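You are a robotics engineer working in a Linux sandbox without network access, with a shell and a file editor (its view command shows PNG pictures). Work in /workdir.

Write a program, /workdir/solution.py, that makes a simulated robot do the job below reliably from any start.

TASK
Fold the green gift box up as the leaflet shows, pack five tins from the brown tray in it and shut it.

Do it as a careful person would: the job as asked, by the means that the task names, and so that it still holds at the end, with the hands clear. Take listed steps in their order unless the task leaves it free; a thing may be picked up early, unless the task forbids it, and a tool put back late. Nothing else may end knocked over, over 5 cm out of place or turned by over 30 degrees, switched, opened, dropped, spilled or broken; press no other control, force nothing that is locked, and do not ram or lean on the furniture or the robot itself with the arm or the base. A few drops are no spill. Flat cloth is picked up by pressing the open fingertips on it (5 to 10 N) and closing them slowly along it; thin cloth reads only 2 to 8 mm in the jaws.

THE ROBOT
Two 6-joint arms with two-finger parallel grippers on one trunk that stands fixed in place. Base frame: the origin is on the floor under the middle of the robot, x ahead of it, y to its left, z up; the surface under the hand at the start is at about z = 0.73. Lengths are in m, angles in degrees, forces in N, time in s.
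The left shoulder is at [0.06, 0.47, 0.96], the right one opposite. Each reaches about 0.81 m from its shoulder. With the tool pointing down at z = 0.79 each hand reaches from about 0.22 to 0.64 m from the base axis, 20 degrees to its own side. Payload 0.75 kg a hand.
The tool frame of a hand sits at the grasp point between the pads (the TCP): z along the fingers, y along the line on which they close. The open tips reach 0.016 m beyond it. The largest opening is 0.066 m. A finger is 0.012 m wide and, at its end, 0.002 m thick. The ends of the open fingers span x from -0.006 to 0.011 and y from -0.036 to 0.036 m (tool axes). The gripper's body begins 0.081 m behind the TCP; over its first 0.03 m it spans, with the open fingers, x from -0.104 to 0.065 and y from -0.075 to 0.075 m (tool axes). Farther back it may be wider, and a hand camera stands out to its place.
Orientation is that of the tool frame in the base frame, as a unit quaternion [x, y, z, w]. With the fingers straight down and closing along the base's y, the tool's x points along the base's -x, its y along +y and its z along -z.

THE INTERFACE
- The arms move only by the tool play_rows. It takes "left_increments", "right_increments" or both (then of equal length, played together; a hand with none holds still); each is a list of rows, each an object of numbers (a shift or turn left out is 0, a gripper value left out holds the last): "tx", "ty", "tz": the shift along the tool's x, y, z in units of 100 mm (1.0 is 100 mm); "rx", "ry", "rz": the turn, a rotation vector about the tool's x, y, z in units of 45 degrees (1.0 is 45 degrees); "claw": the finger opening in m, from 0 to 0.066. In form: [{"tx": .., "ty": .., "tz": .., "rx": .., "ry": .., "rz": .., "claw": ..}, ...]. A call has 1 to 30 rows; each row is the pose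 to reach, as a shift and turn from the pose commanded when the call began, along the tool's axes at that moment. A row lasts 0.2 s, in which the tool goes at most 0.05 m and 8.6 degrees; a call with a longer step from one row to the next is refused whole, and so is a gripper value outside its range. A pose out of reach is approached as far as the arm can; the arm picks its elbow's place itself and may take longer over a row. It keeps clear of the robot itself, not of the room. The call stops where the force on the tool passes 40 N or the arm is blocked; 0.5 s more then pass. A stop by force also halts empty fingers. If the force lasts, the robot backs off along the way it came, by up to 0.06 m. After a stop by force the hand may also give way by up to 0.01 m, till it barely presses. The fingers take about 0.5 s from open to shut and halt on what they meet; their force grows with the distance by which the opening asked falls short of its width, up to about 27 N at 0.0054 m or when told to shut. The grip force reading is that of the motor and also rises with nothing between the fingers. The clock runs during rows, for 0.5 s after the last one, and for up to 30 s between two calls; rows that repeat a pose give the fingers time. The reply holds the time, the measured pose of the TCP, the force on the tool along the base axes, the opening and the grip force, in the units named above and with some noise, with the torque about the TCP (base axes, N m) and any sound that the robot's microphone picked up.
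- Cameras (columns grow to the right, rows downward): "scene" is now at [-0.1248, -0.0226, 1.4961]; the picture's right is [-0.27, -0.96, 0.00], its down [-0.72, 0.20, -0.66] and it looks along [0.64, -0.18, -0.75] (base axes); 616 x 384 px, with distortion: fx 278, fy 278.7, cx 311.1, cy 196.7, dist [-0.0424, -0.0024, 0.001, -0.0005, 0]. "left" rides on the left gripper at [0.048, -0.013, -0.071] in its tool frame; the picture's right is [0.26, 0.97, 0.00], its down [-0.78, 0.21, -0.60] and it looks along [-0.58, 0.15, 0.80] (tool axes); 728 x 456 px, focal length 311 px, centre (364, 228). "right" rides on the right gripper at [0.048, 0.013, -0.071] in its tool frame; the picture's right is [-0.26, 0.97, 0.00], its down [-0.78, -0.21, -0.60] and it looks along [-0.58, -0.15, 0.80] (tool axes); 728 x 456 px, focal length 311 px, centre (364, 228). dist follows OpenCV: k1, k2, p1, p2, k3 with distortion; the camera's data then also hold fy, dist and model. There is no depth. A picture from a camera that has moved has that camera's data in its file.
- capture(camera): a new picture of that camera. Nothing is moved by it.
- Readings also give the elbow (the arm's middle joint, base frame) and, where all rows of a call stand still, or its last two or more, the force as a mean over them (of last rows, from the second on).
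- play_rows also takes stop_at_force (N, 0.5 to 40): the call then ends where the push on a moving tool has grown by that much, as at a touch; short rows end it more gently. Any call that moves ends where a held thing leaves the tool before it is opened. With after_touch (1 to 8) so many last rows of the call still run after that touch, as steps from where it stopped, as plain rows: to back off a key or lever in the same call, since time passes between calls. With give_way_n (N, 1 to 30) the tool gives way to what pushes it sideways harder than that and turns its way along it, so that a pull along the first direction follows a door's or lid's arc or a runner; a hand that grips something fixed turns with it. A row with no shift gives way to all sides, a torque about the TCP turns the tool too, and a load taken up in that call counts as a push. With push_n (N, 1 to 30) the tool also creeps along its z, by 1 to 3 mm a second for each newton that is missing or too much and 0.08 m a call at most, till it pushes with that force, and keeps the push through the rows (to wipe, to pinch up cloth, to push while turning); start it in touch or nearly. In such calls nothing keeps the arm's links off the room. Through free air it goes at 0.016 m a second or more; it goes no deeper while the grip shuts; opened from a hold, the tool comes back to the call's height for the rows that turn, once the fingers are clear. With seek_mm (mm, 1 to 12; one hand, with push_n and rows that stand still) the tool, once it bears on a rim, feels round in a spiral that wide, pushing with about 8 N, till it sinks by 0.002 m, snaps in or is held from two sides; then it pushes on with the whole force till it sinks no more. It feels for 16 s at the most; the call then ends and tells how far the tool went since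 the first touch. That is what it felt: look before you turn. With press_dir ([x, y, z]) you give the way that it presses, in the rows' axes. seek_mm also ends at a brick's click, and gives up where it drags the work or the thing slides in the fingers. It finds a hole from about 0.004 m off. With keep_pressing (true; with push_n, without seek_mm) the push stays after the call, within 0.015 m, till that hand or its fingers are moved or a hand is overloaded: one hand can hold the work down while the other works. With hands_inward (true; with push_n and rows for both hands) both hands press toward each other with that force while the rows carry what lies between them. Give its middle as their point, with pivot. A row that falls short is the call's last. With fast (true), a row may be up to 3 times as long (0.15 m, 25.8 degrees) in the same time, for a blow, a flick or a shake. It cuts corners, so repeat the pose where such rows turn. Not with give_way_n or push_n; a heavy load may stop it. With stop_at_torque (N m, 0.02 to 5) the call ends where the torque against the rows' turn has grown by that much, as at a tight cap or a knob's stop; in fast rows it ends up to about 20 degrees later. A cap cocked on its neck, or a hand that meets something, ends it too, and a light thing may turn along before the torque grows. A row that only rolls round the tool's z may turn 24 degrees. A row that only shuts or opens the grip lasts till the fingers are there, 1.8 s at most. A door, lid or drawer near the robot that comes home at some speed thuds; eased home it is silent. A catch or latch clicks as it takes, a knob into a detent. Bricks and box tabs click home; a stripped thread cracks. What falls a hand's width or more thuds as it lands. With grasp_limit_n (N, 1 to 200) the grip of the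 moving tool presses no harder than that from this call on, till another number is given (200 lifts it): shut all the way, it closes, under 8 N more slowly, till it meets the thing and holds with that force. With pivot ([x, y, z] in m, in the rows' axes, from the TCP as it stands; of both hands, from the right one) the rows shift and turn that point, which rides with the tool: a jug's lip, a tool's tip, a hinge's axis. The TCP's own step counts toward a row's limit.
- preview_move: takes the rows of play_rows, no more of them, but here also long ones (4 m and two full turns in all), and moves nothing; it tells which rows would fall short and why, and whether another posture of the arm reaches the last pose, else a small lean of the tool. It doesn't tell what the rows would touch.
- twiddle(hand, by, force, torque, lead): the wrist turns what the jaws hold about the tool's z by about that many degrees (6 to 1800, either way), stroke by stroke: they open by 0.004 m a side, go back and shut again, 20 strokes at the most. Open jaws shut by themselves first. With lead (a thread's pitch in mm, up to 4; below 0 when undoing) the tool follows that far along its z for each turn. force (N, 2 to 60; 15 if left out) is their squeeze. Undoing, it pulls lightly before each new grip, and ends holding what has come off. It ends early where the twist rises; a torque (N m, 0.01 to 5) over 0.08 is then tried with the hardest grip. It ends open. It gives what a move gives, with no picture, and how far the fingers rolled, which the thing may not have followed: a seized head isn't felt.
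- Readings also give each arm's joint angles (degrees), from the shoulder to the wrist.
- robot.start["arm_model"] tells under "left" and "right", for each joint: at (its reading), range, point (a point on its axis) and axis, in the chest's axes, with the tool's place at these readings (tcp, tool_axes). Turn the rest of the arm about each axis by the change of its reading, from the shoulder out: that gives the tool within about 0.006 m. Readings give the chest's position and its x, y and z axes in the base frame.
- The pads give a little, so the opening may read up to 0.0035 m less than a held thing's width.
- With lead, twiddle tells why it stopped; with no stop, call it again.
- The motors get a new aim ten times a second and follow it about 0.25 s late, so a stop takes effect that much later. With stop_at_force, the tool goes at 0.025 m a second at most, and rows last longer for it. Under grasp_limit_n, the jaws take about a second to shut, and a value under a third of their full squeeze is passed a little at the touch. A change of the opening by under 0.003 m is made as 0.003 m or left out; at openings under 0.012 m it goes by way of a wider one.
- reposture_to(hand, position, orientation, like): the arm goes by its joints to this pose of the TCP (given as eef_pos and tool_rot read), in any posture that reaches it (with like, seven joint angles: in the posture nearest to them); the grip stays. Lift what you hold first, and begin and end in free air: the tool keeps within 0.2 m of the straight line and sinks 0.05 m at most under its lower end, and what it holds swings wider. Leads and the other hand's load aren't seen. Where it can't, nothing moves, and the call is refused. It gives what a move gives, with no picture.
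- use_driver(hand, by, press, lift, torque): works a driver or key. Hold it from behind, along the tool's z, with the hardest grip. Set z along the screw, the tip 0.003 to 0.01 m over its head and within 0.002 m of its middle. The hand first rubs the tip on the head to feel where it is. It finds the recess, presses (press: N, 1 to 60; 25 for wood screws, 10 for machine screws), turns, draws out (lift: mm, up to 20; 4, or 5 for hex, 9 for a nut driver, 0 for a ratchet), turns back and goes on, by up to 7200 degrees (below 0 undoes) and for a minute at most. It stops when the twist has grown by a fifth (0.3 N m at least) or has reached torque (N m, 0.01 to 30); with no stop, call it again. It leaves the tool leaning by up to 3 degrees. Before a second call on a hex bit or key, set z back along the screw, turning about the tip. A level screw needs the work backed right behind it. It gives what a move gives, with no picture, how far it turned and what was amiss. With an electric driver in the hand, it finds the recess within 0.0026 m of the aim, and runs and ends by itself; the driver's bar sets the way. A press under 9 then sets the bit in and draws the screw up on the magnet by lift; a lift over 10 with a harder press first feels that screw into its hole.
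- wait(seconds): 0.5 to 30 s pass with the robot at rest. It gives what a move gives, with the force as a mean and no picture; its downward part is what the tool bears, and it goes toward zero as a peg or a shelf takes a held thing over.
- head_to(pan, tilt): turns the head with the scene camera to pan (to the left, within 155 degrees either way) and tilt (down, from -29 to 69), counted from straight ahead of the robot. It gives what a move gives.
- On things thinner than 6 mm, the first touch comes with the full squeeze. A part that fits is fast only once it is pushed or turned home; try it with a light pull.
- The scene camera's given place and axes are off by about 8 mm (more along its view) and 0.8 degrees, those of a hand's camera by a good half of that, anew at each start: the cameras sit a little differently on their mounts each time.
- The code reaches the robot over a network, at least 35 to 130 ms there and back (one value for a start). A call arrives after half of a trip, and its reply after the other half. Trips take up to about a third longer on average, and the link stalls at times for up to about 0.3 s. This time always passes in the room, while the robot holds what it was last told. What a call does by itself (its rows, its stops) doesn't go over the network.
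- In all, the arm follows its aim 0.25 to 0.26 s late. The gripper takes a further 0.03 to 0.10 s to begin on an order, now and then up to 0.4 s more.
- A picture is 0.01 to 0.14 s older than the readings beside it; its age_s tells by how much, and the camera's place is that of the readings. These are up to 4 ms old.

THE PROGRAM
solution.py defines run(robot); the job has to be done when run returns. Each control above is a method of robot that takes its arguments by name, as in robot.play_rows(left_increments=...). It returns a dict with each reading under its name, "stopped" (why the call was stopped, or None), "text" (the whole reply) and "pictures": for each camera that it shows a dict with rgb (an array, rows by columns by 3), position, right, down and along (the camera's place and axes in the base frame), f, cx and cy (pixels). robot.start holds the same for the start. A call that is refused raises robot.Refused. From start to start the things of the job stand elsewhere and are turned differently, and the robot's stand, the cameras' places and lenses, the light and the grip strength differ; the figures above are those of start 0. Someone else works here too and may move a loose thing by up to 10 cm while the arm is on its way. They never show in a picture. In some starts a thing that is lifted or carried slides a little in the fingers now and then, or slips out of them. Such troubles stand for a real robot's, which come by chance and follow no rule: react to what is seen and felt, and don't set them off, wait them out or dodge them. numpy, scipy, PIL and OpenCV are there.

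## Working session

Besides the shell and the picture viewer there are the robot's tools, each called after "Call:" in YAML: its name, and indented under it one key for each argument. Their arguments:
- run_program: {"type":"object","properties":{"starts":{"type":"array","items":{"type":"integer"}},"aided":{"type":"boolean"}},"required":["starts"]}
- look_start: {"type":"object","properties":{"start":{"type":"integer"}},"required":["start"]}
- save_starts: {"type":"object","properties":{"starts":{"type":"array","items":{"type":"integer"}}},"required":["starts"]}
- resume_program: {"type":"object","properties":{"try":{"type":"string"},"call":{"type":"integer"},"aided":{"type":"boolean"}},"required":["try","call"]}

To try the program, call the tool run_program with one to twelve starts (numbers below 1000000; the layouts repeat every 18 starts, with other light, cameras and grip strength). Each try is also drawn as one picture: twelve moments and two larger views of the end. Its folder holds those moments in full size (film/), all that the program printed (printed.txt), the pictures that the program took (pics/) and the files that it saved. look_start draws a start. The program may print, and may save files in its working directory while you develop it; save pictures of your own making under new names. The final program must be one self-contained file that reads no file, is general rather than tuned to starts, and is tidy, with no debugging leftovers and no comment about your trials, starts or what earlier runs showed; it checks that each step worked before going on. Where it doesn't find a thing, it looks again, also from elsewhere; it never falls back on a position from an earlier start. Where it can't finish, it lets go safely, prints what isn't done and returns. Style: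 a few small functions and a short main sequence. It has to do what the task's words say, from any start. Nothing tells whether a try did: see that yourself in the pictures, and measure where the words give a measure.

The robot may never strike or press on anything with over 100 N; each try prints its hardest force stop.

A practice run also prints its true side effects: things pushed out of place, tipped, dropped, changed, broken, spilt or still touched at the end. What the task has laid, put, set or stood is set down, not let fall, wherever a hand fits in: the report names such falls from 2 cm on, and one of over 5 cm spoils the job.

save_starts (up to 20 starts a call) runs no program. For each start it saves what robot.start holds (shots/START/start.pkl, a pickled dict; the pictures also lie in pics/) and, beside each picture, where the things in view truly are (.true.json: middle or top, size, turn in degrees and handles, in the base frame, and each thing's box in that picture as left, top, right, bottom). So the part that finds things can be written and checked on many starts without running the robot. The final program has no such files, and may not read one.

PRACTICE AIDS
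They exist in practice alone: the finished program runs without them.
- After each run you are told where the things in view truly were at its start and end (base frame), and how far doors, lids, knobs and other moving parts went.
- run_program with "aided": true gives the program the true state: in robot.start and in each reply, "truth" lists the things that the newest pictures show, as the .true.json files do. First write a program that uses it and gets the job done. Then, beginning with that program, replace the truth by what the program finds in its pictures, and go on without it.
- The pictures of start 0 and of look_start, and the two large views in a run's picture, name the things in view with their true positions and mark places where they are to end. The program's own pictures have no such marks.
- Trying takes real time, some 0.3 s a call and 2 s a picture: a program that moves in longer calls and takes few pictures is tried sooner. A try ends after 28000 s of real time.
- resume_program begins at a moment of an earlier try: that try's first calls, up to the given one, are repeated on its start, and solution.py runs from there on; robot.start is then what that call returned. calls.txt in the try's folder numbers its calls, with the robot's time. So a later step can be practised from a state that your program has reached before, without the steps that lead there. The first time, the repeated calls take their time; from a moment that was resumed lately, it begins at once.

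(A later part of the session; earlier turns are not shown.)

```bash
cd /workdir && cat src/b_vision.py src/c_box.py
```

```text
# ---------------------------------------------------------------- pictures

class View:
    """A picture with its camera."""

    def __init__(self, picture):
        self.rgb = cv2.GaussianBlur(np.asarray(picture["rgb"], np.float32), (0, 0), 0.8)
        self.pose = shift(*np.multiply(picture["position"], 1000))
        self.pose[:3, :3] = Rotation.from_matrix(np.c_[picture["right"], picture["down"], picture["along"]]).as_matrix()
        self.focal = np.array([picture["f"], picture.get("fy", picture["f"])])
        self.centre = np.array([picture["cx"], picture["cy"]]) - 0.5
        self.dist = np.array(picture.get("dist", np.zeros(5)), float)
        r, g, b = self.rgb.transpose(2, 0, 1)
        self.green = np.min([(g - r) / (g + r + 12) / 0.13 - 0.3, (g - b) / (g + b + 12) / 0.04 + 0.3, g / 20 - 1], 0).clip(0, 1)
        self.red = np.clip((r - 1.5 * g + 0.5 * b - 22) / 16, 0, 1)
        # For or against card at each pixel; a dark hand or a red tin may hide it.
        self.vote = self.green - (1 - self.green) * np.clip((r - 70) / 30, 0, 1) * (1 - cv2.dilate(self.red, None, iterations=2))
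        self.card = self.vote[::2, ::2].copy()

    def project(self, points, pose=None):
        local = apply(inv(self.pose if pose is None else pose), points)
        flat = np.clip(local[..., :2] / np.maximum(local[..., 2:], 1), -1.5, 1.5)
        square = (flat**2).sum(-1, keepdims=True)
        k1, k2, p1, p2, k3 = self.dist
        radial = 1 + square * (k1 + square * (k2 + square * k3)) + 2 * (flat @ [p2, p1])[..., None]
        return (flat * radial + square * [p2, p1]) * self.focal + self.centre

    def sample(self, image, pixels):
        return map_coordinates(image, [pixels[..., 1], pixels[..., 0]], order=1, cval=np.nan)

    def from_above(self, image, xs, ys, z):
        """The image as a map of the level plane at height z; rows go with x and columns with y."""
        pixels = self.project(np.stack(np.meshgrid(xs, ys, [z], indexing="ij"), -1)[:, :, 0]).astype(np.float32)
        return cv2.remap(image.astype(np.float32), pixels[..., 0], pixels[..., 1], cv2.INTER_LINEAR)

    def find_edges(self, points, along, reach, pose=None, dark=False):
        """Looks across the given edges for the border of the green card, or of a dark finger.

        The card lies to the right of the way along. Gives which were found, their pixels and their normals.
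        """
        pixels = self.project(points, pose)
        normals = (self.project(points + along * 0.1, pose) - pixels)[:, ::-1] * [-1, 1]
        normals /= norm(normals, axis=1, keepdims=True) + 1e-12
        offsets = np.arange(-reach - 3, reach + 3.1, 0.5)
        lines = pixels[:, None] + normals[:, None] * offsets[:, None]
        r, g, green = (self.sample(image, lines) for image in (self.rgb[..., 0], self.rgb[..., 1], self.green))
        if dark:
            rise, fits = np.gradient(g, axis=1), g[:, 10:] > 1.3 * g[:, :-10]
        else:
            rise = np.gradient(r - g, axis=1)
            fits = (green[:, :-10] > 0.6) & (green[:, 10:] < 0.35) & (r[:, 10:] > 1.2 * r[:, :-10])
        rise = np.nan_to_num(rise).clip(0)
        score = rise[:, 5:-5] * fits * np.exp(-0.5 * (offsets[5:-5] / reach) ** 2)
        weights = rise**2 * (abs(offsets - offsets[5:-5][score.argmax(1), None]) < 2.6) + 1e-12
        offset = weights @ offsets / weights.sum(1) + 0.2
        return score.max(1) > 0.5, pixels + normals * offset[:, None], normals


def fit(model, guess, spread, reaches, start=None):
    """Adjusts parameters until the model's edges lie on those in the pictures.

    model(parameters) lists (view, camera pose, edge points, edge directions, dark).
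    Gives the parameters and, for each entry of that list, which points were found close by.
    """
    guess, spread = np.asarray(guess, float), np.asarray(spread, float)
    x = np.zeros(len(guess)) if start is None else (start - guess) / spread

    def misses(x):
        return [((view.project(points, pose) - pixels) * normals).sum(1)
                for (view, pose, points, _, _), (_, pixels, normals) in zip(model(guess + x * spread), found)]

    for reach in reaches:
        found = [view.find_edges(points, along() if callable(along) else along, reach, pose, dark)
                 for view, pose, points, along, dark in model(guess + x * spread)]
        seen = np.concatenate([each[0] for each in found])
        miss = np.concatenate(misses(x))[seen]
        slopes = np.array([(np.concatenate(misses(x + 1e-3 * e))[seen] - miss) / 1e-3 for e in np.eye(len(x))])
        step = np.zeros(len(x))
        for scale in reach * np.array([1, 0.5, 0.3, 0.2, 0.2, 0.2]):
            weighted = slopes / (1 + ((miss + step @ slopes) / scale) ** 2) / max(1, reach / 4) ** 2
            step = -np.linalg.solve(weighted @ slopes.T + np.eye(len(x)), weighted @ miss + x)
        x = x + step
    return guess + x * spread, [each[0] & (abs(miss) < 1.2) for each, miss in zip(found, misses(x))]


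def edge_points(corners, gap=4.0, closed=True):
    """Points along the longer sides of a polygon, with the sides' directions."""
    corners = np.asarray(corners, float)
    points, along = [np.zeros((0, 3))], [np.zeros((0, 3))]
    for a, b in list(zip(corners, np.roll(corners, -1, 0)))[:None if closed else -1]:
        length = norm(b - a)
        if length > 9:
            points.append(a + np.linspace(2.5, length - 2.5, int(length / gap))[:, None] * (b - a) / length)
            along.append(np.tile((b - a) / length, (len(points[-1]), 1)))
    return np.vstack(points), np.vstack(along)


def join(parts):
    return tuple(np.vstack(each) for each in zip(*parts))


def mirrored(half):
    return half + [(-u, v) for u, v in half[::-1]]


# The flat blank, from the middle of its bottom: u across it, v towards the lid.
CARD = 3.0
OUTLINE = mirrored([(30, -196), (31, -199), (64, -199), (65, -196), (80.4, -196), (83.3, -148.5), (89, -148),
                    (124, -148), (134, -128), (134, -89), (136, -89), (136, 89), (134, 89), (134, 125), (124, 145),
                    (90, 145), (82.9, 146.3), (99.1, 154.8), (112.4, 171.9), (123.5, 193.2), (123.5, 290.8),
                    (82.8, 306.7), (82.3, 314), (76.8, 314), (65.2, 355.2)])
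SLOTS = [[(u, -83), (u + 36, -83), (u + 36, -87.3), (u, -87.3)] for u in (30, -66)]
BLANK_EDGES = join(edge_points([(u, v, CARD) for u, v in polygon]) for polygon in (OUTLINE, *SLOTS))
FINGER = np.array([(-19.4, 36.9, -40), (-5, 32.85, 0), (5, 32.85, 0), (5, 35, 0), (11, 48.1, -30)])
FINGER_EDGES = join(edge_points(corners, 1.5, closed=False) for corners in (FINGER[::-1], FINGER * [1, -1, 1]))


def on_table(x, y, yaw):
    """The pose, or poses, of something that lies on the table."""
    c, s = np.cos(yaw * DEG), np.sin(yaw * DEG)
    cells = np.broadcast_arrays(c, -s, 0, x, s, c, 0, y, 0, 0, 1, TABLE, 0, 0, 0, 1)
    return np.stack(cells, -1).reshape(*np.shape(yaw), 4, 4)


def search_blank(view):
    """Rough x, y and yaw of the flat blank, and the share of it that shows."""
    cell = 5.0
    xs, ys = np.arange(-250, 1050, cell), np.arange(-800, 1000, cell)
    chart = view.from_above(view.vote, xs, ys, TABLE + CARD)
    best = (0, None)
    for yaw in range(-180, 180, 3):
        corners = apply(turn(z=yaw), [(u, v, 0) for u, v in OUTLINE])[:, 1::-1] / cell + 80
        shape = cv2.fillPoly(np.zeros((161, 161), np.float32), [corners.round().astype(np.int32)], 1)
        scores = cv2.matchTemplate(chart, 2 * shape - cv2.dilate(shape, np.ones((9, 9))), cv2.TM_CCORR) / shape.sum()
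        i, j = np.unravel_index(scores.argmax(), scores.shape)
        best = max(best, (scores[i, j], (xs[i + 80], ys[j + 80], yaw)), key=lambda each: each[0])
    return best[::-1]


def find_blank(rig):
    """Finds the blank with the head's camera, and that camera's errors by it."""
    view = rig.look()
    place, share = search_blank(view)
    if share < 0.5:
        return None

    def model(x):
        return [(view, inv(on_table(*x[:3])) @ view.pose @ nudge(x[3:]), *BLANK_EDGES, False)]

    x, _ = fit(model, np.r_[place, np.zeros(6)], [50, 50, 20, 4, 4, 8, 0.5, 0.5, 0.5], (10, 6, 4, 3, 3))
    rig.head_errors += x[3:]
    return x[:3]


def calibrate(arm, shots, place):
    """Fits the arm's errors to its pictures of the blank and of its own open fingers."""
    fingers = View({**shots[0][2], "rgb": np.mean([view.rgb for _, view, _ in shots], 0)})

    def tips(x):
        return [(fingers, arm.camera_mount(np.r_[np.zeros(20), x]), *FINGER_EDGES, True)]

    def model(errors):
        mount = arm.camera_mount(errors)
        return tips(errors[20:]) + [(view, inv(on_table(*place)) @ arm.pose(q, errors) @ mount, *BLANK_EDGES, False)
                                    for q, view, _ in shots]

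    mount, _ = fit(tips, np.zeros(6), ARM_SPREAD[20:], (70, 70, 50, 30, 20, 10, 5))
    arm.errors, found = fit(model, np.zeros(len(ARM_SPREAD)), ARM_SPREAD, (60, 50, 35, 20, 12, 6, 4, 3),
                            np.r_[np.zeros(20), mount])
    return [int(each.sum()) for each in found]


# ---------------------------------------------------------------- the box

def panels():
    """Each panel of the blank: its parent and its corners, anticlockwise; the first two lie on its crease."""
    table = {
        "bottom": (None, [(86.5, 91.5), (-86.5, 91.5), (-86.5, -91.5), (86.5, -91.5)]),
        "front": ("bottom", [(88, -91.5), (-88, -91.5), (-88, -141.5), (88, -141.5)]),
        "rim": ("front", [(83.5, -141.5), (-83.5, -141.5), (-83.5, -148.5), (83.5, -148.5)]),
        "lining": ("rim", [(83.3, -148.5), (-83.3, -148.5), (-80.4, -196), (80.4, -196)]),
        "back": ("bottom", [(-86.5, 91.5), (86.5, 91.5), (86.5, 141.5), (-86.5, 141.5)]),
        "lid": ("back", [(-82.3, 141.5), (82.3, 141.5), (82.3, 314), (-82.3, 314)]),
        "flap": ("lid", [(-76.8, 314), (76.8, 314), (65.2, 355.2), (-65.2, 355.2)])}
    for name, parent, corners in (
            ("side", "bottom", [(86.5, 89), (86.5, -89), (136, -89), (136, 89)]),
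            ("front ear", "{} side", [(134, -88.2), (89, -88.2), (89, -148), (124, -148), (134, -128)]),
            ("back ear", "{} side", [(90, 88.2), (134, 88.2), (134, 125), (124, 145), (90, 145)]),
            ("wing", "lid", [(82.3, 306.9), (82.3, 146), (99.1, 154.8), (112.4, 171.9), (123.5, 193.2),
                             (123.5, 290.8)])):
        table["far " + name] = parent.format("far"), corners
        table["near " + name] = parent.format("near"), [(-u, v) for u, v in corners[1::-1] + corners[:1:-1]]
    return {name: (parent, np.array([(u, v, CARD / 2) for u, v in corners]))
            for name, (parent, corners) in table.items()}


PANELS = panels()
SIDES = ["far side", "near side"]
EARS = ["near back ear", "near front ear", "far front ear", "far back ear"]
# The creases whose folds add up to a panel's slope, where there is more than its own.
CREASES = {"lining": ["front", "rim", "lining"], "lid": ["back", "lid"]}


def cut_edges(name):
    corners = PANELS[name][1]
    if name == "bottom":
        return join(edge_points([(u, v, CARD / 2) for u, v in slot], 2) for slot in SLOTS)
    return edge_points(np.roll(corners, -1, 0), 3, closed=False)


CUT_EDGES = {name: cut_edges(name) for name in PANELS}
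RIMS = {name: np.vstack([np.linspace(a, b, 1 + int(norm(b - a) / 20), endpoint=False)
                         for a, b in zip(corners, np.roll(corners, -1, 0))]) for name, (_, corners) in PANELS.items()}
PLACE = ("x", "y", "yaw")


class Box:
    """Where the box lies and how far each of its creases is folded.

    Creases that have been worked on since the last look are loose: they may be anywhere within a range.
    Those that the front wall's tabs hold are locked.
    """

    def __init__(self, place):
        self.state = {**dict(zip(PLACE, place)), **{name: 0.0 for name in PANELS}}
        self.loose = {}
        self.locked = {}

    def place(self):
        return np.array([self.state[name] for name in PLACE])

    def pose(self):
        return on_table(*self.place())

    def put(self, pose):
        self.state.update(x=pose[0, 3], y=pose[1, 3], yaw=np.arctan2(pose[1, 0], pose[0, 0]) / DEG)

    def slope(self, name):
        return sum(self.state[each] for each in CREASES.get(name, [name]))

    def standing(self):
        return [name for name in SIDES if self.state[name] > 55]

    def frame(self, name, changes=()):
        """What takes the panel's points from the flat blank to where they are on the box."""
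        parent, (a, b, *_) = PANELS[name]
        if parent is None:
            return np.eye(4)
        angle = dict(changes).get(name, self.state[name])
        return self.frame(parent, changes) @ shift(*a) @ turn(*(b - a) / norm(b - a) * angle) @ shift(*-a)

    def points(self):
        return np.vstack([apply(frame, RIMS[name]) for name, frame in self.frames().items()])

    def gap(self, points):
        return np.min([gap_to_block(points, frame, PANELS[name][1].min(0) - 1.5, PANELS[name][1].max(0) + 1.5)
                       for name, frame in self.frames().items()], 0)

    def frames(self, changes=()):
        """For each panel, what takes its points from the flat blank to where they are now."""
        state = {**self.state, **dict(changes)}
        frames = {"bottom": on_table(state["x"], state["y"], state["yaw"])}
        for name, (parent, (a, b, *_)) in list(PANELS.items())[1:]:
            frames[name] = frames[parent] @ shift(*a) @ turn(*(b - a) / norm(b - a) * state[name]) @ shift(*-a)
        return frames

    def edges(self, view, frames):
        """The rims of the panels' faces towards the camera, as an entry of a model to fit."""
        eye = view.pose[:3, 3]
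        facing = {name: np.tanh((apply(inv(frame), eye)[2] - CARD / 2) / 3) for name, frame in frames.items()}
        points = np.vstack([apply(frames[name], CUT_EDGES[name][0] + [0, 0, facing[name] * CARD / 2])
                            for name in PANELS])

        def directions():
            along = np.vstack([CUT_EDGES[name][1] @ frames[name][:3, :3].T * facing[name] for name in PANELS])
            for name, (_, corners) in PANELS.items():
                start, ends = apply(inv(frames[name]), eye), apply(inv(frames[name]), points)
                share = (CARD / 2 - start[2]) / (ends[:, 2] - start[2] + 1e-9)
                hits = start + share[:, None] * (ends - start)
                inside = np.cross(np.roll(corners, -1, 0) - corners, hits[:, None] - corners)[..., 2].min(1) > 0
                along[inside & (share > 0) & (share < 1)] = 0
            return along

        return view, view.pose, points, directions, False

    def silhouette(self, view, frames):
        """The box as the view would show it, at half size."""
        pixels = view.project(np.vstack([apply(frames[name], RIMS[name]) for name in PANELS]))
        mask = np.zeros(view.card.shape, np.uint8)
        for rim in np.split(np.rint(pixels * 8).astype(np.int32), np.cumsum([len(rim) for rim in RIMS.values()])[:-1]):
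            cv2.fillPoly(mask, [rim], 1, shift=4)
        return mask

    def mismatch(self, views):
        """By how many pixels, on the whole, the box's outline misses that in the views."""
        wrong, outline = 50, 10
        for view in views:
            mask = self.silhouette(view, self.frames())
            inner, outer, around = cv2.erode(mask, None), cv2.dilate(mask, None), cv2.dilate(mask, np.ones((13, 13)))
            bare = cv2.morphologyEx(view.card, cv2.MORPH_CLOSE, np.ones((7, 7))) < -0.5
            wrong += (inner & bare).sum() + ((around - outer) & (view.card > 0.5)).sum()
            outline += ((outer - mask) & bare).sum()
        return 2 * wrong / outline

    def measure(self, views, slid):
        """Updates the state from pictures, where the box may have slid by about so much."""
        loose = self.loose

        def overlap(changes):
            frames = self.frames(changes)
            return sum(np.vdot(self.silhouette(view, frames).astype(np.float32), view.card)
                       * ((view.pose[2, 3] - TABLE) / 200) ** 2 for view in views)

        def support(changes):
            frames = self.frames(changes)
            return sum(view.find_edges(points, along(), 1.5)[0].sum()
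                       for view, _, points, along, _ in (self.edges(view, frames) for view in views))

        def align(size):
            names = [*PLACE, *loose]
            start = np.array([self.state[name] for name in names])
            simplex = start + np.vstack([0 * start, np.diag([1, 1, 0.4] + [1.2] * len(loose))]) * size
            best = minimize(lambda x: -overlap(zip(names, x)), start, method="Nelder-Mead",
                            options={"initial_simplex": simplex, "xatol": abs(size) / 30, "fatol": np.inf})
            self.state.update(zip(names, best.x))

        def scan(score, step):
            for name, (low, high) in loose.items():
                self.state[name] = max(np.arange(low, high + 1, step),
                                       key=lambda angle: score({name: angle}) - abs(angle - self.state[name]) / 20)

        def refine(spreads):
            def model(x):
                frames = self.frames(zip(spreads, x))
                return [self.edges(view, frames) for view in views]

            x, _ = fit(model, [self.state[name] for name in spreads], list(spreads.values()), (6, 4, 3))
            self.state.update(zip(spreads, x))

        self.state = {**self.state, **{name: np.clip(self.state[name], *loose[name]) for name in loose}}
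        for size in (2 * slid, -2 * slid):
            align(size)
            scan(overlap, 4)
        align(6)
        refine(dict.fromkeys(PLACE, 1.5))
        scan(lambda changes: support(changes) + overlap(changes) / 40, 2)
        refine({name: 1.5 for name in self.state if name in loose or self.state[name] and name not in self.locked})
```

```bash
cd /workdir && cat src/d_room.py src/f_lid.py
```

```text
# ---------------------------------------------------------------- the room

def gap_to_block(points, frame, low, high):
    local = apply(inv(frame), points)
    outside = np.maximum(low - local, local - high)
    return norm(outside.clip(0), axis=-1) + outside.max(-1).clip(None, 0)


def grid(*axes):
    return np.stack(np.meshgrid(*axes, indexing="ij"), -1).reshape(-1, len(axes))


def find_rim(view, mask, rim, guess, span):
    """The place on the table at which the mask holds just inside a rim and not outside it, and how well."""
    place, span, even = np.array(guess, float), np.array(span, float), np.linspace(-1, 1, 31)
    for inset in (20, 8):
        places = place + grid(even, even, even) * span
        inner, outer = (np.nan_to_num(view.sample(mask, view.project(apply(on_table(*places.T), rim(each))))).mean(1)
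                        for each in (inset, -inset))
        order = np.argsort(outer - inner)[:20]
        place = places[order][abs(places[order, 2] - places[order[0], 2]) < 20].mean(0)
        span = np.array([30, 40, 15])
    return on_table(*place), (inner - outer).max()


def leaflet_rim(inset):
    corners = [(0, y * (210 - inset), z) for y, z in ((1, 200), (1, inset), (-1, inset), (-1, 200))]
    return apply(turn(y=27), edge_points(corners, 20, closed=False)[0])


def tray_rim(inset):
    corners = [(x * (67.5 - inset), y * (105 - inset), 14) for x, y in ((1, 1), (1, -1), (-1, -1), (-1, 1))]
    return edge_points(corners, 15)[0]


class Room:
    """What hands and box have to keep clear of: the robot's plate, the leaflet, the tray and other low things."""

    CELL = 4.0
    XS, YS = np.arange(100, 900, CELL), np.arange(-700, 900, CELL)

    def __init__(self, view, box):
        around = view.project(apply(box.pose(), BLANK_EDGES[0] * [1.15, 1.08, 0]))
        wood = np.log(8 + np.array([view.sample(view.rgb[..., i], around) for i in range(3)]))
        wood = np.median(wood[:, wood[0] > np.nanmax(wood[0]) - 0.5], 1)
        r, g, b = (np.log(8 + view.rgb) - wood).transpose(2, 0, 1)
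        white = np.clip((b - r) / 0.15, 0, 1) * (g > -0.6) * (1 - view.green)
        foot, self.leaflet_seen = find_rim(view, white, leaflet_rim, (620, 150, 0), (220, 400, 40))
        self.leaflet = foot @ turn(y=27)
        red = np.argwhere(view.from_above(r - g, self.XS[:140], self.YS, TABLE + 30) > 0.6)
        middle = np.median(red, 0) * self.CELL + [self.XS[0], self.YS[0]] if len(red) else (400, -200)
        self.tray, self.tray_seen = find_rim(view, np.clip(-g / 0.7, 0, 1) * (r > g), tray_rim, (*middle, 0), (50, 50, 90))
        things = (view.from_above(r - b, self.XS, self.YS, TABLE + 20) > 0.5).astype(np.uint8)
        things = cv2.morphologyEx(things, cv2.MORPH_OPEN, np.ones((5, 5)))
        self.free = cv2.distanceTransform(1 - things, cv2.DIST_L2, 5) * self.CELL

    def gap(self, points, bias=0.0):
        cells = np.rint((points[..., :2] - [self.XS[0], self.YS[0]]) / self.CELL).astype(int)
        cells = cells.clip(0, np.array(self.free.shape) - 1)
        return np.min([np.maximum(self.free[cells[..., 0], cells[..., 1]] - 2, points[..., 2] - TABLE - 33),
                       gap_to_block(points + bias, np.eye(4), (-400, -700, 795), (181, 700, 845)),
                       gap_to_block(points, self.tray, (-68, -105, -50), (68, 105, 33)),
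                       gap_to_block(points, self.leaflet, (0, -213, -50), (80, 213, 300))], 0)


# ---------------------------------------------------------------- planning

# Balls that fill a hand, the first its fingers: middle and radius.
BALLS = np.array([(0, 0, -24, 11), (0, 0, -60, 20), (-6, -63, -109, 16), (-6, 63, -109, 16), (-6, -35, -112, 19),
                  (-6, 35, -112, 19), (-4, 0, -135, 34), (-50, 0, -128, 22), (-84, 0, -126, 28), (45, 0, -98, 22),
                  (0, 0, -175, 34)])
ROOMY = 10.0


def balls(arm, q, poses):
    """Middles and radii of the balls that fill hand and forearm."""
    out, up = 59.55 * np.cos(q[..., 1]) + 300 * np.sin(q[..., 1]), 300 * np.cos(q[..., 1]) - 59.55 * np.sin(q[..., 1])
    elbow = np.stack([out * np.cos(q[..., 0]), out * np.sin(q[..., 0]), up], -1)[..., None, :] + arm.shoulder[:3, 3]
    forearm = elbow + np.linspace(0, 1, 6)[:, None] * (apply(poses, [(0, 0, -216)]) - elbow)
    return np.concatenate([apply(poses, BALLS[:, :3]), forearm], -2), np.r_[BALLS[:, 3], np.full(6, 36)]


def filled(arm, path):
    """The same with the fingers, along a path of joint angles."""
    poses = np.array([arm.pose(q) for q in path])
    middles, radii = balls(arm, np.array(path), poses)
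    fingers = apply(poses, [(0, side * (arm.width / 2 + up / 5), -up) for side in (1, -1) for up in (8, 45)])
    return np.concatenate([middles, fingers], 1), np.r_[radii, 8, 18, 8, 18]


def gap_to_other(rig, arm, points):
    other = rig.other(arm)
    middles, radii = filled(other, [other.q])
    return (norm(points[..., None, :] - middles[0], axis=-1) - radii).min(-1)


def leeway(rig, arm, poses, alone=True):
    """How much room arm and hand have along each series of poses, for both ways of bending the wrist.

    Counts mm of clearance or reach and degrees to a joint's limit or to a straight wrist alike.
    Gives the first joint angles too.
    """
    q, slack = arm.postures(poses)
    q = np.unwrap(q, axis=-2)
    middles, radii = balls(arm, q[0], poses)
    gap = np.minimum(rig.room.gap(middles, arm.bias()), middles[..., 2] - TABLE + ROOMY)
    gap[..., 0] = np.inf
    gap = gap if alone else np.minimum(gap, gap_to_other(rig, arm, middles) - 8)
    clear = np.minimum((gap - radii).min(-1), slack - 5)
    limit = np.minimum(q - LIMITS[0], LIMITS[1] - q).min(-1) / DEG - 12
    bend = q[..., 4] * np.exp(1j * q[..., 3]) / DEG
    straight = abs(np.linspace(bend[..., :-1], bend[..., 1:], 7)).min((0, -1)) - 13
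    return np.minimum(np.minimum(limit, clear).min(-1), straight), q[..., 0, :]


def room_for(rig, arm, ways, alone=True):
    return leeway(rig, arm, rig.box.pose() @ np.array(list(ways.values())), alone)[0].max()


def choose(rig, arm, ways):
    """Of several ways, each a list of poses on the box, the first of the roomiest, and the joints that begin it."""
    room, first = leeway(rig, arm, rig.box.pose() @ np.array(list(ways.values())), alone=False)
    score = room.clip(None, 2 * ROOMY) + room.clip(None, ROOMY) * 3 - np.linspace(0, 8, len(ways))
    best = np.unravel_index((score - 2 * abs(first - arm.q).max(-1)).argmax(), score.shape)
    if room[best] < -6:
        raise Failed(f"the {arm.name} hand has no room")
    return list(ways)[best[1]], first[best]


def sparing(rig, arm, holds, ways):
    """Those of the arm's holds that leave the other hand room for one of its ways."""
    rooms, middles = [], []
    for each, series in ((arm, holds), (rig.other(arm), ways)):
        poses = rig.box.pose() @ np.array(list(series.values()))
        rooms.append(leeway(rig, each, poses)[0].max(0))
        places, radii = balls(each, each.postures(poses)[0][0], poses)
        middles.append(places)
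    gaps = norm(middles[0][:, -1, None, None, :, None] - middles[1][:, :, None], axis=-1) - radii - radii[:, None]
    room = np.minimum(np.minimum(gaps.min((2, 3, 4)) - 8, rooms[1]).max(1), rooms[0])
    return {hold: holds[hold] for hold, each in zip(holds, room) if each >= min(room.max() - 2, ROOMY)}


def best_place(rig, tasks):
    """The nearest place for the box at which each task, an arm and its ways, has room; None if it has already."""
    def room_at(places):
        frames = on_table(*places.T)[:, None, None]
        return np.min([leeway(rig, arm, frames @ np.array(list(ways.values())))[0].max((0, 2)) for arm, ways in tasks], 0)

    here = rig.box.place()
    room = min(room_at(here[None])[0], here[0] - 290, rig.room.gap(rig.box.points()).min() + 2)
    if room > 0.4 * ROOMY:
        return None
    outline = apply(inv(rig.box.pose()), rig.box.points())
    turns = np.linspace(-1, 1, 7) if rig.box.standing() else [0]
    best = np.array([395, 200, 0 if rig.box.standing() else here[2]])
    for span, count in (((68, 150, 30), 9), ((12, 27, 7.5), 7)):
        places = best + grid(*[np.linspace(-1, 1, count)] * 2, turns) * span
        clear = np.min([rig.room.gap(apply(on_table(*(places + share * (here - places)).T), outline)).min(1) + share * 16
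                        for share in (0, 0.5)], 0) - 6
        places, clear = places[clear >= min(0, clear.max())], clear[clear >= min(0, clear.max())]
        rooms = np.minimum(room_at(places), clear)
        index = (rooms.clip(None, 1.8 * ROOMY) - norm((places - here) * [1, 1, 3], axis=1) / 40).argmax()
        best = places[index]
    return best if rooms[index] > room + 3 else None


def path_clearance(rig, arm, path):
    """The least gap at each point of a path of joint angles, to room, table, box and the other arm."""
    middles, radii = filled(arm, path)
    gaps = (rig.room.gap(middles, arm.bias()), rig.box.gap(middles), middles[..., 2] - TABLE,
            gap_to_other(rig, arm, middles))
    return (np.min(gaps, 0) - radii).min(1)


def travel(rig, arm, pose, near=None, claw=None):
    """Takes the hand through free air to the pose, by way of higher places if something is in the way."""
    goal = arm.solve(pose, near)
    if goal is None:
        raise Failed(f"the {arm.name} hand cannot reach {pose[:3, 3].round()}")
    enough = min(25, path_clearance(rig, arm, [arm.q, goal]).min() - 2)
    best = (-np.inf, None)
    for lift, aside in ((0, 0), (8, 0), (18, 0), (15, 20), (32, 0), (30, 45), (15, -20)):
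        change = np.array([aside * arm.side, -lift, 0, 0, 0, 0]) * DEG
        stops = [arm.q, arm.q + change, goal + change, goal] if lift else [arm.q, goal]
        path = np.vstack([arm.joint_path(a, b) for a, b in zip(stops, stops[1:])])
        best = max(best, (path_clearance(rig, arm, path).min(), stops), key=lambda each: each[0])
        if best[0] >= enough:
            break
    for stop in best[1][1:]:
        rig.swing(arm, stop, claw)


def parked(arm):
    return hand(330, 560 * arm.side, 1020, -30 * arm.side)


def is_parked(arm):
    return steps(arm.pose(), parked(arm), 40, 15) == 1


def park(rig, arm):
    if not is_parked(arm):
        travel(rig, arm, parked(arm), claw=66)



# ---------------------------------------------------------------- back wall and lid

BOTTOM_HOLDS = hold_ways((u, -33, -90 * way + aside, lean * way) for aside in (0, -20, 20) for u in (-35, 0)
                         for way, lean in ((1, 18), (-1, 18), (1, 8), (-1, 8)))
RIM_HOLDS = hold_ways(((u, -87, -90 * way + aside, lean * way, 50) for aside in (0, -15, 15) for lean in (35, 42)
                       for u in (-35, 35, 0) for way in (1, -1)), (0, -10, 90))


def back_ways(box):
    wings = [Grip(box, name, lean * far, yaw, along * far) for name, far in (("far wing", 1), ("near wing", -1))
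             for lean in (42, 32) for along in (0, 22) for yaw in (90, -90)]
    return {grip: [grip.lookout(), *(grip.fork(90, 0, 18, 2, back=back) for back in (box.state["back"], 30, 55, 75))]
            for grip in wings}


def raise_back(rig):
    """Lifts the lid by a wing, so that the back wall comes up, while the other hand holds the bottom down."""
    arm = rig.left
    for _ in range(4):
        if rig.box.slope("lid") > 20:
            return
        hold_for(rig, rig.right, BOTTOM_HOLDS, 18, back_ways(rig.box))
        grip = approach(rig, arm, back_ways(rig.box))
        rig.box.loose = {"back": (0, 60), "lid": (-10, 40)}
        take(rig, arm, grip)
        if arm.holds():
            follow(rig, arm, *[grip.fork(90, 0, 18, 2, back=back) for back in np.linspace(rig.box.state["back"], 75, 7)[1:]])
            rig.wait(15)
            lead(rig, arm, *[grip.fork(90, 0, 18, 2, back=back) for back in (65, 55, 45)], free=False)
            rig.box.state["back"] = 40
        release(rig, arm, 30)
        rig.move(arm, shift(z=50) @ arm.pose(), claw=66, pace=25)
        let_go(rig, rig.right, 120)
        survey(rig, rig.right)
    raise Failed("the back wall does not come up")


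def behind_lid(box, slope, u, yaw, lean):
    """Shut fingers behind the lid's far end: against its corner while it leans back, later with their tips on it."""
    def outside(along):
        return apply(box.frame("lid", {"back": min(slope, 90), "lid": max(slope - 90, 0)}), (u, 141.5 + along, 0))

    tilt, face = abs(lean) * DEG, (90 - abs(lean) + (11 if lean > 0 else 20)) * DEG
    touch = outside(174) - 24 * np.array([0, np.cos(face), np.sin(face)]) if slope * DEG < face else outside(150)
    middle = touch + 5 * np.array([0, np.cos(tilt), -np.sin(tilt)]) * np.clip((180 - abs(lean) - slope) / 20, -1, 1)
    return shift(*middle) @ turn(z=yaw) @ turn(y=180 + lean)


def lid_ways(box):
    slope = box.slope("lid")
    return {way: [shift(0, 25, 60) @ behind_lid(box, slope, *way),
                  *(behind_lid(box, each, *way) for each in np.linspace(slope, 180, 7))]
            for way in ((u, 90 * way, lean * way) for lean in (22, 32, 12) for u in (30, -30, 55) for way in (1, -1))}


def lower_lid(rig):
    """One hand pushes the lid over. The other holds the front wall down and then tucks the flap in."""
    left, right = rig.arms
    held = hold_for(rig, right, RIM_HOLDS, 14, lid_ways(rig.box))
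    way = reach_for(rig, left, lid_ways(rig.box), claw=10)
    slope, frame = rig.box.slope("lid"), rig.box.pose()

    def push(*slopes):
        rig.move(left, *[frame @ behind_lid(rig.box, each, *way) for each in slopes], free=False)
        tell(rig, left, 'l')
        tell(rig, right, 'lid')

    lead(rig, left, shift(0, 25) @ behind_lid(rig.box, slope, *way), claw=10, pace=15)
    push(*np.linspace(slope, 149, 12))
    lead(rig, right, shift(z=8) @ held, shift(0, -32, 14) @ held, free=False)
    push(156, 163)
    rig.box.state.update(back=90, lid=71)
    rig.box.loose = {"lid": (60, 78)}
    survey(rig, right)
    lead(rig, right, shift(0, 7, 17) @ held, free=False, pace=5)
    tell(rig, right, 'lid')
    push(167, 171, 171)
    lead(rig, right, shift(0, -20, 25) @ held, shift(0, -40, 100) @ held, free=False, pace=15)
    push(176)
    bear_on(rig, left, inv(rig.box.pose()) @ frame @ behind_lid(rig.box, 180, *way), 16)
    tell(rig, left, 'lid')
    rig.wait(25)
    let_go(rig, left)


def shut_lid(rig):
    for _ in range(4):
        with attempt():
            lower_lid(rig)
        stand_back(rig)
        rig.wait(20)
        view = rig.look()
        rig.box.state.update(back=89, lid=89)
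        rig.box.measure([view], 10)
        print('  shut?', rig.box.mismatch([view]), rig.box.slope("lid"))
        if rig.box.mismatch([view]) < 1.5 and rig.box.slope("lid") > 173:
            return
        rig.box.state.update(back=55, lid=45)
        rig.box.loose = {"back": (10, 90), "lid": (0, 90)}
        survey(rig)
    raise Failed("the lid does not stay shut")
```

```bash
cd /workdir && cat src/g_tins.py src/h_setup.py; cat mk.py; cat dev/harness.py dev/all.py; cat sm.sh; cat tmp/tr.py
```

```text
# ---------------------------------------------------------------- the tins

TIN_RADIUS, TIN_HEIGHT = 21.0, 25.0
SPOTS = np.array([(31, 44, CARD), (-31, 44, CARD), (0, 2, CARD), (31, -40, CARD), (-31, -40, CARD)])
CIRCLE = np.array([(np.cos(angle), np.sin(angle), 0) for angle in np.arange(0, 360, 15) * DEG])
OPEN_FINGERS = np.array([(x, side * (27 + 0.44 * up), -up) for side in (1, -1) for up in (0, 7, 14, 28, 42)
                         for x in (-5 - 0.36 * up, 0, 5 + 0.2 * up)])


def in_box(rig, points):
    return abs(apply(inv(rig.box.pose()), points)[..., :2]).max(-1) < 80


def find_tins(rig, view, middle, span, step):
    """The middles of the feet of the standing tins that the view shows around a place, the clearest first."""
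    feet = grid(*[np.arange(each - reach, each + reach + 1, step) for each, reach in zip(middle, span)], [TABLE])
    on_tray = (abs(apply(inv(rig.room.tray), feet)[:, :2]) < (70, 108)).all(1)
    feet[:, 2] += np.where(in_box(rig, feet), CARD, 6 * on_tray)

    def redness(radius, height):
        points = feet[:, None] + radius * CIRCLE + np.multiply.outer(height, (0, 0, 1))
        return np.nan_to_num(view.sample(view.red, view.project(points))).mean(1)

    pixel = norm(view.pose[:3, 3] - feet.mean(0)) / view.focal[0]
    inner, outer = TIN_RADIUS - 0.8 * pixel - 0.7, TIN_RADIUS + 2 * pixel + 0.7
    outline = TIN_HEIGHT * ((feet - view.pose[:3, 3]) @ CIRCLE.T > 0)
    scores = (redness(inner, TIN_HEIGHT) + redness(inner, outline.clip(8))) / 2 - 0.7 * redness(outer, outline)
    scores += 0.25 * (feet[:, 2] > TABLE)
    tins = []
    while scores.max() > 0.5:
        far = norm(feet - feet[scores.argmax()], axis=1)
        tins.append(np.average(feet, 0, (scores - scores.max() + 0.1).clip(0) * (far < 12)))
        scores[far < 36] = 0
    return np.reshape(tins, (-1, 3))


def look_for_tins(rig):
    """All five tins, on the box. The head turns if they do not all show."""
    for aside in (0, -20, 20):
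        turn_head(rig, aside)
        tins = find_tins(rig, survey(rig), (420, 0), (240, 520), 4)
        if len(tins) >= 5:
            return apply(inv(rig.box.pose()), tins[:5])
    raise Failed("not all five tins are to be seen")


def astride(foot, yaw, lean, height=0.0):
    return shift(*foot) @ shift(z=19 + height) @ turn(z=yaw) @ turn(y=180 + lean) @ shift(z=7)


def tin_yaws(rig, foot, lean, others):
    """The yaws at which the open hand fits around a tin, between the other tins and the walls, with the room there."""
    yaws = np.arange(0, 360, 15)
    poses = np.array([astride(foot, yaw, lean) for yaw in yaws])
    points, radii = apply(poses, np.vstack([OPEN_FINGERS, BALLS[1:, :3]])), np.r_[0 * OPEN_FINGERS[:, 0], BALLS[1:, 3] * 1.4 - 8]
    beside = norm(points[..., None, :2] - others[:, :2], axis=-1).min(-1) - TIN_RADIUS
    gaps = np.minimum(np.maximum(beside, points[..., 2] - foot[2] - TIN_HEIGHT), rig.box.gap(apply(rig.box.pose(), points)))
    return dict(zip(yaws.tolist(), (gaps - radii).min(1)))


def carry_ways(rig, tin, spot, others):
    """Ways to take a tin and set it down, with the hand leaning alike throughout."""
    rooms = {}
    for lean in (0, -15, 15, -27, 27, -36, -44):
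        takes, puts = (tin_yaws(rig, foot, lean, others) for foot in (tin, spot))
        rooms.update({(first, last, lean): min(takes[first], puts[last])
                      for first, last in product(list(takes)[::2], puts) if np.cos((last - first) * DEG) > 0})
    ways, enough = {}, min(4, np.percentile(list(rooms.values()), 90))
    for first, last, lean in (way for way in rooms if rooms[way] >= enough):
        taken, up, over = astride(tin, first, lean), astride(tin, first, lean, 60), astride(spot, last, lean, 63)
        ways[first, last, lean] = [taken @ shift(z=-75), taken, up, blend(up, over, 0.5), over, astride(spot, last, lean)]
    return ways


def free_spot(packed):
    """The next of the planned places, or else the one farthest from the tins in the box."""
    spots = np.vstack([SPOTS, grid(*[np.linspace(-44, 44, 12)] * 2, [CARD])])
    gaps = norm(spots[:, None, :2] - packed[:, :2], axis=-1).min(1, initial=99)
    return spots[np.where((gaps > 47) & (np.arange(len(spots)) < len(SPOTS)), 999, gaps).argmax()]


def take_tin(rig, arm, tin, yaw, lean):
    """Looks at the tin from close by, grips it and lifts it."""
    seen = find_tins(rig, rig.look(arm), apply(rig.box.pose(), tin)[:2], (22, 22), 1)
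    if not len(seen):
        raise Failed("the tin is no longer there")
    print('.   tin', tin, apply(inv(rig.box.pose()), seen[0]), seen[0])
    tin = apply(inv(rig.box.pose()), seen[0])
    lead(rig, arm, astride(tin, yaw, lean, 22), claw=62, pace=18)
    rig.settle(arm, rig.box.pose() @ astride(tin, yaw, lean, 22), within=3)
    lead(rig, arm, astride(tin, yaw, lean))
    rig.settle(arm, rig.box.pose() @ astride(tin, yaw, lean), within=2)
    lead(rig, arm, astride(tin, yaw, lean), claw=0, free=False)
    tell(rig, arm, 'tin')
    if abs(arm.width - 2 * TIN_RADIUS + 1.5) > 4:
        raise Failed("the tin is not between the fingers")
    lead(rig, arm, astride(tin, yaw, lean, 60), pace=15, free=False)


def put_tin(rig, arm, spot, yaw, lean):
    """Carries the tin over the box, makes sure of the box's place and sets the tin down."""
    lead(rig, arm, astride(spot, yaw, lean, 63), pace=22, free=False)
    survey(rig, arm)
    lead(rig, arm, astride(spot, yaw, lean, 63), astride(spot, yaw, lean, 32), pace=15, free=False)
    rig.settle(arm, rig.box.pose() @ astride(spot, yaw, lean, 32), within=3)
    lead(rig, arm, astride(spot, yaw, lean, 4), free=False)
    lead(rig, arm, *[astride(spot, yaw, lean)] * 2, press=3)
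    tell(rig, arm, 'put')


def pack_tins(rig):
    for _ in range(14):
        for arm in rig.arms:
            park(rig, arm)
        tins = look_for_tins(rig)
        packed = abs(tins[:, :2]).max(1) < 62
        print('. tins', tins[:, :2].round().tolist())
        if packed.all():
            return
        index, spot = (norm(tins, axis=1) + 1e4 * packed).argmin(), free_spot(tins[packed])
        ways = carry_ways(rig, tins[index], spot, np.delete(tins, index, 0))
        arm = max(rig.arms[::-1], key=lambda arm: min(ROOMY, room_for(rig, arm, ways)))
        if room_for(rig, arm, ways) < 3 and make_room(rig, (rig.right, {way[1:]: ways[way][-2:] for way in ways})):
            continue
        first, last, lean = reach_for(rig, arm, ways)
        with attempt():
            take_tin(rig, arm, tins[index], first, lean)
            put_tin(rig, arm, spot, last, lean)
        withdraw(rig, arm, arm.pose(), claw=max(arm.width, 51))
        let_go(rig, arm, TABLE + 110 - arm.pose()[2, 3])
    raise Failed("not all tins are in the box")
# ---------------------------------------------------------------- getting ready

def learn_arm(rig, arm, place):
    """Looks at the blank from several postures and learns the arm's errors from that."""
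    shots = []
    for v, yaw, lean_x, lean_y, height in ((60, 10, 0, 5, 250), (0, 60, -20, 30, 150), (120, 110, 15, 20, 200),
                                           (-60, 150, 20, 35, 170), (-90, 90, 0, 45, 130), (-40, 40, 20, 10, 140),
                                           (200, -10, -15, -15, 170), (220, -60, 0, -5, 220), (0, -20, 0, 30, 190)):
        for extra in range(0, 50, 5):
            target = apply(on_table(*place), (0, v if arm.side > 0 else v / 3 - 80, 0))
            pose = hand(*target, -yaw * arm.side, lean_x, (lean_y + extra) * arm.side)
            pose = pose @ shift(z=height / pose[2, 2])
            pose[0, 3] = np.clip(pose[0, 3], 290, 400)
            if arm.solve(shift(10, -10 * arm.side) @ pose) is not None:
                rig.swing(arm, arm.solve(pose), claw=66)
                rig.wait(0.5)
                picture = rig.robot.capture(camera=arm.name)["pictures"][arm.name]
                shots.append((arm.q, View(picture), picture))
                break
    return calibrate(arm, shots, place)




def turn_head(rig, aside=0):
    if rig.aside != aside:
        rig.robot.head_to(pan=12 + aside, tilt=52)
        rig.aside = aside
        rig.wait(0.5)


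def look_for_blank(rig):
    for aside in (0, 20, -20, 45, -45):
        turn_head(rig, aside)
        place = find_blank(rig)
        if place is not None:
            return place
    raise Failed("the flat box is not to be seen")


def get_ready(rig):
    """Finds the blank and what stands around it, and learns the errors of arms and cameras."""
    for arm in rig.arms:
        rig.swing(arm, arm.solve(parked(arm)))
    place = look_for_blank(rig)
    for arm in rig.arms:
        for _ in range(3):
            found = learn_arm(rig, arm, place)
            print(arm.name, found, abs(arm.errors / ARM_SPREAD).max().round(1))
            rig.swing(arm, arm.solve(parked(arm)))
            before, place = place, look_for_blank(rig)
            if norm(place - before) < 3 and sum(found[1:]) > 300:
                break
            arm.errors *= 0
        else:
            raise Failed(f"the {arm.name} hand's camera does not find the flat box")
    rig.box = Box(place)
    rig.room = Room(rig.look(), rig.box)


# ---------------------------------------------------------------- the job

def raise_sides(rig):
    for name in sorted(SIDES, key=lambda name: -room_for(rig, rig.left, bend_ways(rig.box, name))):
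        raise_panel(rig, name, 77, 137, 25)


def raise_wings(rig):
    for name in ("far wing", "near wing"):
        raise_panel(rig, name, 86, 160, 25)


def raise_flap(rig):
    raise_panel(rig, "flap", 72, 137, 25)


STEPS = [(get_ready, "finding the box"), (raise_sides, "raising the sides"), (fold_ears, "turning the ears in"),
         (fold_front, "locking the front wall"), (raise_wings, "raising the lid's wings"),
         (raise_flap, "raising the lid's flap"), (raise_back, "raising the back wall"),
         (pack_tins, "packing the tins"), (shut_lid, "shutting the lid")]


def carry_out(rig, step):
    """Tries the step up to four times, with a fresh look at the box after each setback."""
    for _ in range(4):
        try:
            if rig.box:
                look_over(rig)
            step(rig)
            return True
        except (Failed, rig.robot.Refused) as why:
            print("Setback:", why)
            stand_back(rig)
    return False


def run(robot):
    rig = Rig(robot)
    for number, (step, _) in enumerate(STEPS):
        if not carry_out(rig, step):
            print("Not done:", ", ".join(name for _, name in STEPS[number:]))
            return
    print("The box is folded, packed and shut.")
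import sys,glob,base64,pickle
src=''.join(open(f).read() for f in sorted(glob.glob('/workdir/src/*.py')))
if len(sys.argv)>1:
    st=''
    if len(sys.argv)>2:
        d=glob.glob(f'/workdir/runs/{int(sys.argv[2].split("_")[0]):03d}_'+('start'+sys.argv[2].split('_')[1] if '_' in sys.argv[2] else '*'))[0]; b=open(f'{d}/state_{sys.argv[3]}.pkl','rb').read(); st=base64.b64encode(b).decode(); print('resume',d.split('/')[-1],pickle.loads(b)['n'])
    src+=f'STATE={st!r}\n'+open('/workdir/dev/harness.py').read()+open(f'/workdir/dev/{sys.argv[1]}.py').read()
open('/workdir/solution.py','w').write(src.rstrip()+'\n'); compile(src,'solution.py','exec')
import pickle as _pk, base64 as _b64, traceback as _tb
np.set_printoptions(suppress=True,linewidth=200,precision=1)
class Spy:
    def __init__(s,r): s.r=r; s.n=0; s.start=r.start; s.Refused=r.Refused; s.truth={}; s.both={}; s.pics=[]; s.tag=''; s.trace=[]
    def __getattr__(s,k):
        f=getattr(s.r,k)
        def g(**kw):
            r=f(**kw); s.n+=1
            if 'time' in r: s.t=r['time']
            if s.n-G.get('since',0)>G.get('budget',260): raise RuntimeError('step too long')
            for line in r['text'].split('\n'):
                if any(w in line.lower() for w in('sound','heard','click','thud','short')): print('   !!',s.n,line[:200])
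                if 'out of reach' in line and G.get('strict',0): raise RuntimeError(line)
            if k=='capture':
                s.truth={t['name'].replace('green gift box','').strip() or 'box':t for t in r.get('truth') or []}
                s.both.update(s.truth); c=kw['camera']; p=r['pictures'][c]; name=f'v{s.n:04d}_{c}_{s.tag}'
                cv2.imwrite(name+'.jpg',np.asarray(p['rgb'])[...,::-1],[1,95])
                rig=G.get('rig'); arm={'left':rig.left,'right':rig.right}.get(c)
                v=View({**p,'rgb':np.zeros((4,4,3))})
                s.pics.append((name,{a:b for a,b in p.items() if a!='rgb'},arm.pose()@arm.camera_mount() if arm else v.pose@nudge(rig.head_errors),r.get('truth'),[(a.pose(),a.width) for a in rig.arms],dict(rig.box.state) if rig.box else None,G.pop('ask',None)))
            return r
        return g
G={}
def mark(name,**extra):
    rig=G['rig']; G.update(extra,since=rig.robot.n)
    st=dict(arms=[a.__dict__ for a in rig.arms],rig={k:_enc(v) for k,v in rig.__dict__.items() if k not in('robot','left','right','arms','reply')},G={k:(('obj',type(v).__name__,{a:b for a,b in v.__dict__.items() if b is not rig}) if type(v).__name__ in('Box','Room') else v) for k,v in G.items() if k!='rig'},n=rig.robot.n)
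    _pk.dump(st,open(f'state_{name}.pkl','wb')); print('MARK',name,'call',rig.robot.n,'t',getattr(rig.robot,'t',0))
def snap(tag,*cams):
    rig=G['rig']; rig.robot.tag=tag; T={}
    for c in cams or ('scene',): rig.robot.capture(camera=c); T.update(rig.robot.truth)
    rig.robot.tag=''
    ab=lambda k:''.join(w[0] for w in k.split()).upper()
    print(rig.robot.n,tag,T.get('box',{}).get('centre'),T.get('box',{}).get('yaw'),T.get('box',{}).get('tilt'),' '.join(f"{ab(k)}={t['now']:.0f}" for k,t in sorted(T.items()) if abs(t.get('now',0))>0.5))
    return T
def where(arm,B,tag=''):
    p=inv(B)@arm.pose(); e=between(arm.nominal(arm.q),arm.aim)
    print('   ',tag,arm.name,p[:3,3],'z',np.round(p[:3,2]*100),'w',round(arm.width,1),'F',G['rig'].reply[arm.name+'_contact_force'],'grip',G['rig'].reply[arm.name+'_finger_force'],'q',(arm.q/DEG).round().astype(int)[3:],'dq',(arm.q-arm.goal)/DEG)
_play=Rig.play
def _traced(self,arm,path,claws=None,free=True,**o):
    try: _play(self,arm,path,claws,free,**o)
    finally:
        r=self.reply; self.robot.trace.append(dict(n=self.robot.n,arm=arm.name,q=arm.q,aimq=arm.solve_nominal(arm.aim,arm.q),goal=arm.goal,way=arm.way,free=free,F=r[arm.name+'_contact_force'],T=r[arm.name+'_torque'],stopped=r['stopped'],pose=arm.pose(),w=arm.width))
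Rig.play=_traced
def run(robot):
    spy=Spy(robot); rig=G['rig']=Rig(spy)
    if STATE:
        st=_pk.loads(_b64.b64decode(STATE))
        for a,d in zip(rig.arms,st['arms']): a.__dict__.update(d)
        rig.__dict__.update({k:_dec(v) for k,v in st['rig'].items()}); spy.n=st['n']; rig.reply=robot.start
        for k,v in st['G'].items():
            if isinstance(v,tuple) and len(v)==3 and isinstance(v[0],str) and v[0]=='obj':
                o=object.__new__(globals()[v[1]]); o.__dict__.update(v[2]); v=o
            G[k]=v
    try: experiment(rig)
    except Exception: print('EXC',' > '.join(f'{f.name}:{f.lineno}' for f in _tb.extract_tb(__import__('sys').exc_info()[2])),_tb.format_exc().strip().split('\n')[-1])
    _pk.dump(spy.pics,open('pics.pkl','wb'))
    _pk.dump(spy.trace,open('trace.pkl','wb'))
    print(' '*2500+'.')
TN={'front':'front wall','rim':'wall top','lining':'inner wall','back':'back wall','lid':'lid','flap':'lid flap'}
for _a,_b in(('near','left'),('far','right')):
    for _n in('side','front ear','back ear'): TN[f'{_a} {_n}']=f'{_b} {_n}'
    TN[f'{_a} wing']=f'{_b} lid wing'
def report(box,n=None,T=None):
    T=G['rig'].robot.truth if T is None else T
    print('      est',np.array([box.state[k] for k in('x','y','yaw')]),' '.join(f"{k}={box.state[k]:.0f}/{T.get(TN[k],{}).get('now',np.nan):.0f}"+(f'({n[k]})' if n else '') for k in TN if abs(box.state[k])>0.5 or abs(T.get(TN[k],{}).get('now',0))>1),sum(n.values()) if n else '')
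def see(tag,box,loose=(),cams=('right',),slid=4):
    rig=G['rig']; rig.robot.tag=tag; T={}; V=[]
    for c in cams: V.append(rig.look({'left':rig.left,'right':rig.right}.get(c))); T.update(rig.robot.truth)
    rig.robot.tag=''; n=box.measure(V,loose,slid); print(rig.robot.n,tag,end=''); report(box,n,T); return T


def _enc(v): return ('obj',type(v).__name__,v.__dict__) if type(v).__name__ in('Box','Room') else v
def _dec(v):
    if isinstance(v,tuple) and len(v)==3 and isinstance(v[0],str) and v[0]=='obj':
        o=object.__new__(globals()[v[1]]); o.__dict__.update(v[2]); return o
    return v
def tell(rig,arm,tag,grip=None):
    P=inv(rig.box.pose()@(grip.crease@shift(z=-1.5) if grip else np.eye(4)))@arm.pose(); tips=apply(P,[(0,arm.width/2,0),(0,-arm.width/2,0)])
    tips=tips[np.argsort(tips[:,0])][:,::2] if grip else tips
    ang=''
    if not grip: tips=np.r_[tips[np.argmax(tips[:,1])],(inv(rig.box.pose())[:3,:3]@between(arm.pose(arm.goal),arm.pose())[:3])].round().astype(int)
    if tag in G.get('snaps',()):
        rig.robot.tag=tag; rig.robot.capture(camera=arm.name); rig.robot.tag=''; T=rig.robot.truth
        ang=' '.join(f"{''.join(w[0] for w in k.split()) if ' ' in k else k}={T[TN[k]]['now']:.0f}" for k in TN if TN[k] in T and abs(T[TN[k]]['now']-rig.box.state[k])>3)
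    if tag[:4]=='bear' and not G.get('verbose'): return
    if tag[:2]=='f[' and not G.get('verbose'): return
    if tag=='curl' and not ang: return
    if tag=='curl': print('            ',ang); return
    print(f".  {rig.robot.n} {tag:6}",np.round(tips,1).tolist(),'w',round(arm.width,1),'g',rig.reply[arm.name+'_finger_force'],'F',np.round(rig.reply[arm.name+'_contact_force']).astype(int),ang)
_survey=survey
def survey(rig,arm=None,slid=6.0):
    loose=dict(rig.box.loose); G['ask']=(loose,slid); rig.robot.tag='s'; rig.robot.both={}; r=_survey(rig,arm,slid); rig.robot.tag=''; T=rig.robot.both; box=rig.box
    b=T.get('box'); e=b and box.place()-[b['centre'][0]*1000,b['centre'][1]*1000,b['yaw']]
    if b: e=e-G.setdefault('off',e)
    ang=' '.join(f"{k}={box.state[k]:.0f}/{T.get(TN[k],{}).get('now',np.nan):.0f}" for k in TN if k in loose or abs(box.state[k]-T.get(TN[k],{}).get('now',box.state[k]))>5)
    odd=max(rig.misses)>1.5 or (b and abs(e).max()>2.5)
    print(('' if ang or odd else '.')+f' {rig.robot.n} see',box.place().round(),*(('err',e,'mis',np.array(rig.misses)) if odd else ()),ang)
    return r
_choose=choose
def choose(rig,arm,ways):
    way,q=_choose(rig,arm,ways); print('. choose',arm.name,list(ways).index(way),way if isinstance(way,tuple) else '','room',leeway(rig,arm,rig.box.pose()@np.array(ways[way]))[0].max().round(),(q/DEG).round()[3:]); return way,q
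_slide=slide_box
def slide_box(rig,place):
    print('SLIDE',rig.box.place(),'->',place); return _slide(rig,place)
import contextlib as _cl
@_cl.contextmanager
def attempt():
    try: yield
    except Failed as e: print('ATTEMPT FAILED',G['rig'].robot.n,e)
_stand=stand_back
def stand_back(rig):
    snap('back','left','right','scene'); _stand(rig)
def experiment(rig):
    for i,(step,name) in enumerate(STEPS):
        if i<G.get('next',0): continue
        if not carry_out(rig,step): print('NOT DONE',name); break
        mark(step.__name__.split('_')[1],next=i+1)
    snap('end')
#!/bin/bash
# one-line-per-event summary of a run number
for d in $(ls -d /workdir/runs/$(printf %03d $1)_*); do echo "== ${d##*/} $(grep -E '^MARK' $d/printed.txt | awk '{printf "%s:%s ", $2, $4}')"; grep -E 'Setback|EXC|ATTEMPT|NOT DONE|Not done|!!|shut\?|^[0-9]+ end' $d/printed.txt | sed 's/; the commanded pose.*//; s/hand out of reach, approached as far as the arm can//; s/(the readings are.*//' | cut -c1-170 | head -${2:-7}; done; date
import sys
exec(open('/workdir/dev/lib.py').read())
d=glob.glob(f'/workdir/runs/{sys.argv[1]}*')[0]
for t in pickle.load(open(d+'/trace.pkl','rb')):
    if int(sys.argv[2])<=t['n']<=int(sys.argv[3]): print(t['n'],t['arm'],t['pose'][:3,3],t['q']/DEG,'dq',(t['q']-t['goal'])/DEG,'aim',(t['aimq']-t['goal'])/DEG,t['F'],round(t['w'],1),t['stopped'] or '')
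```

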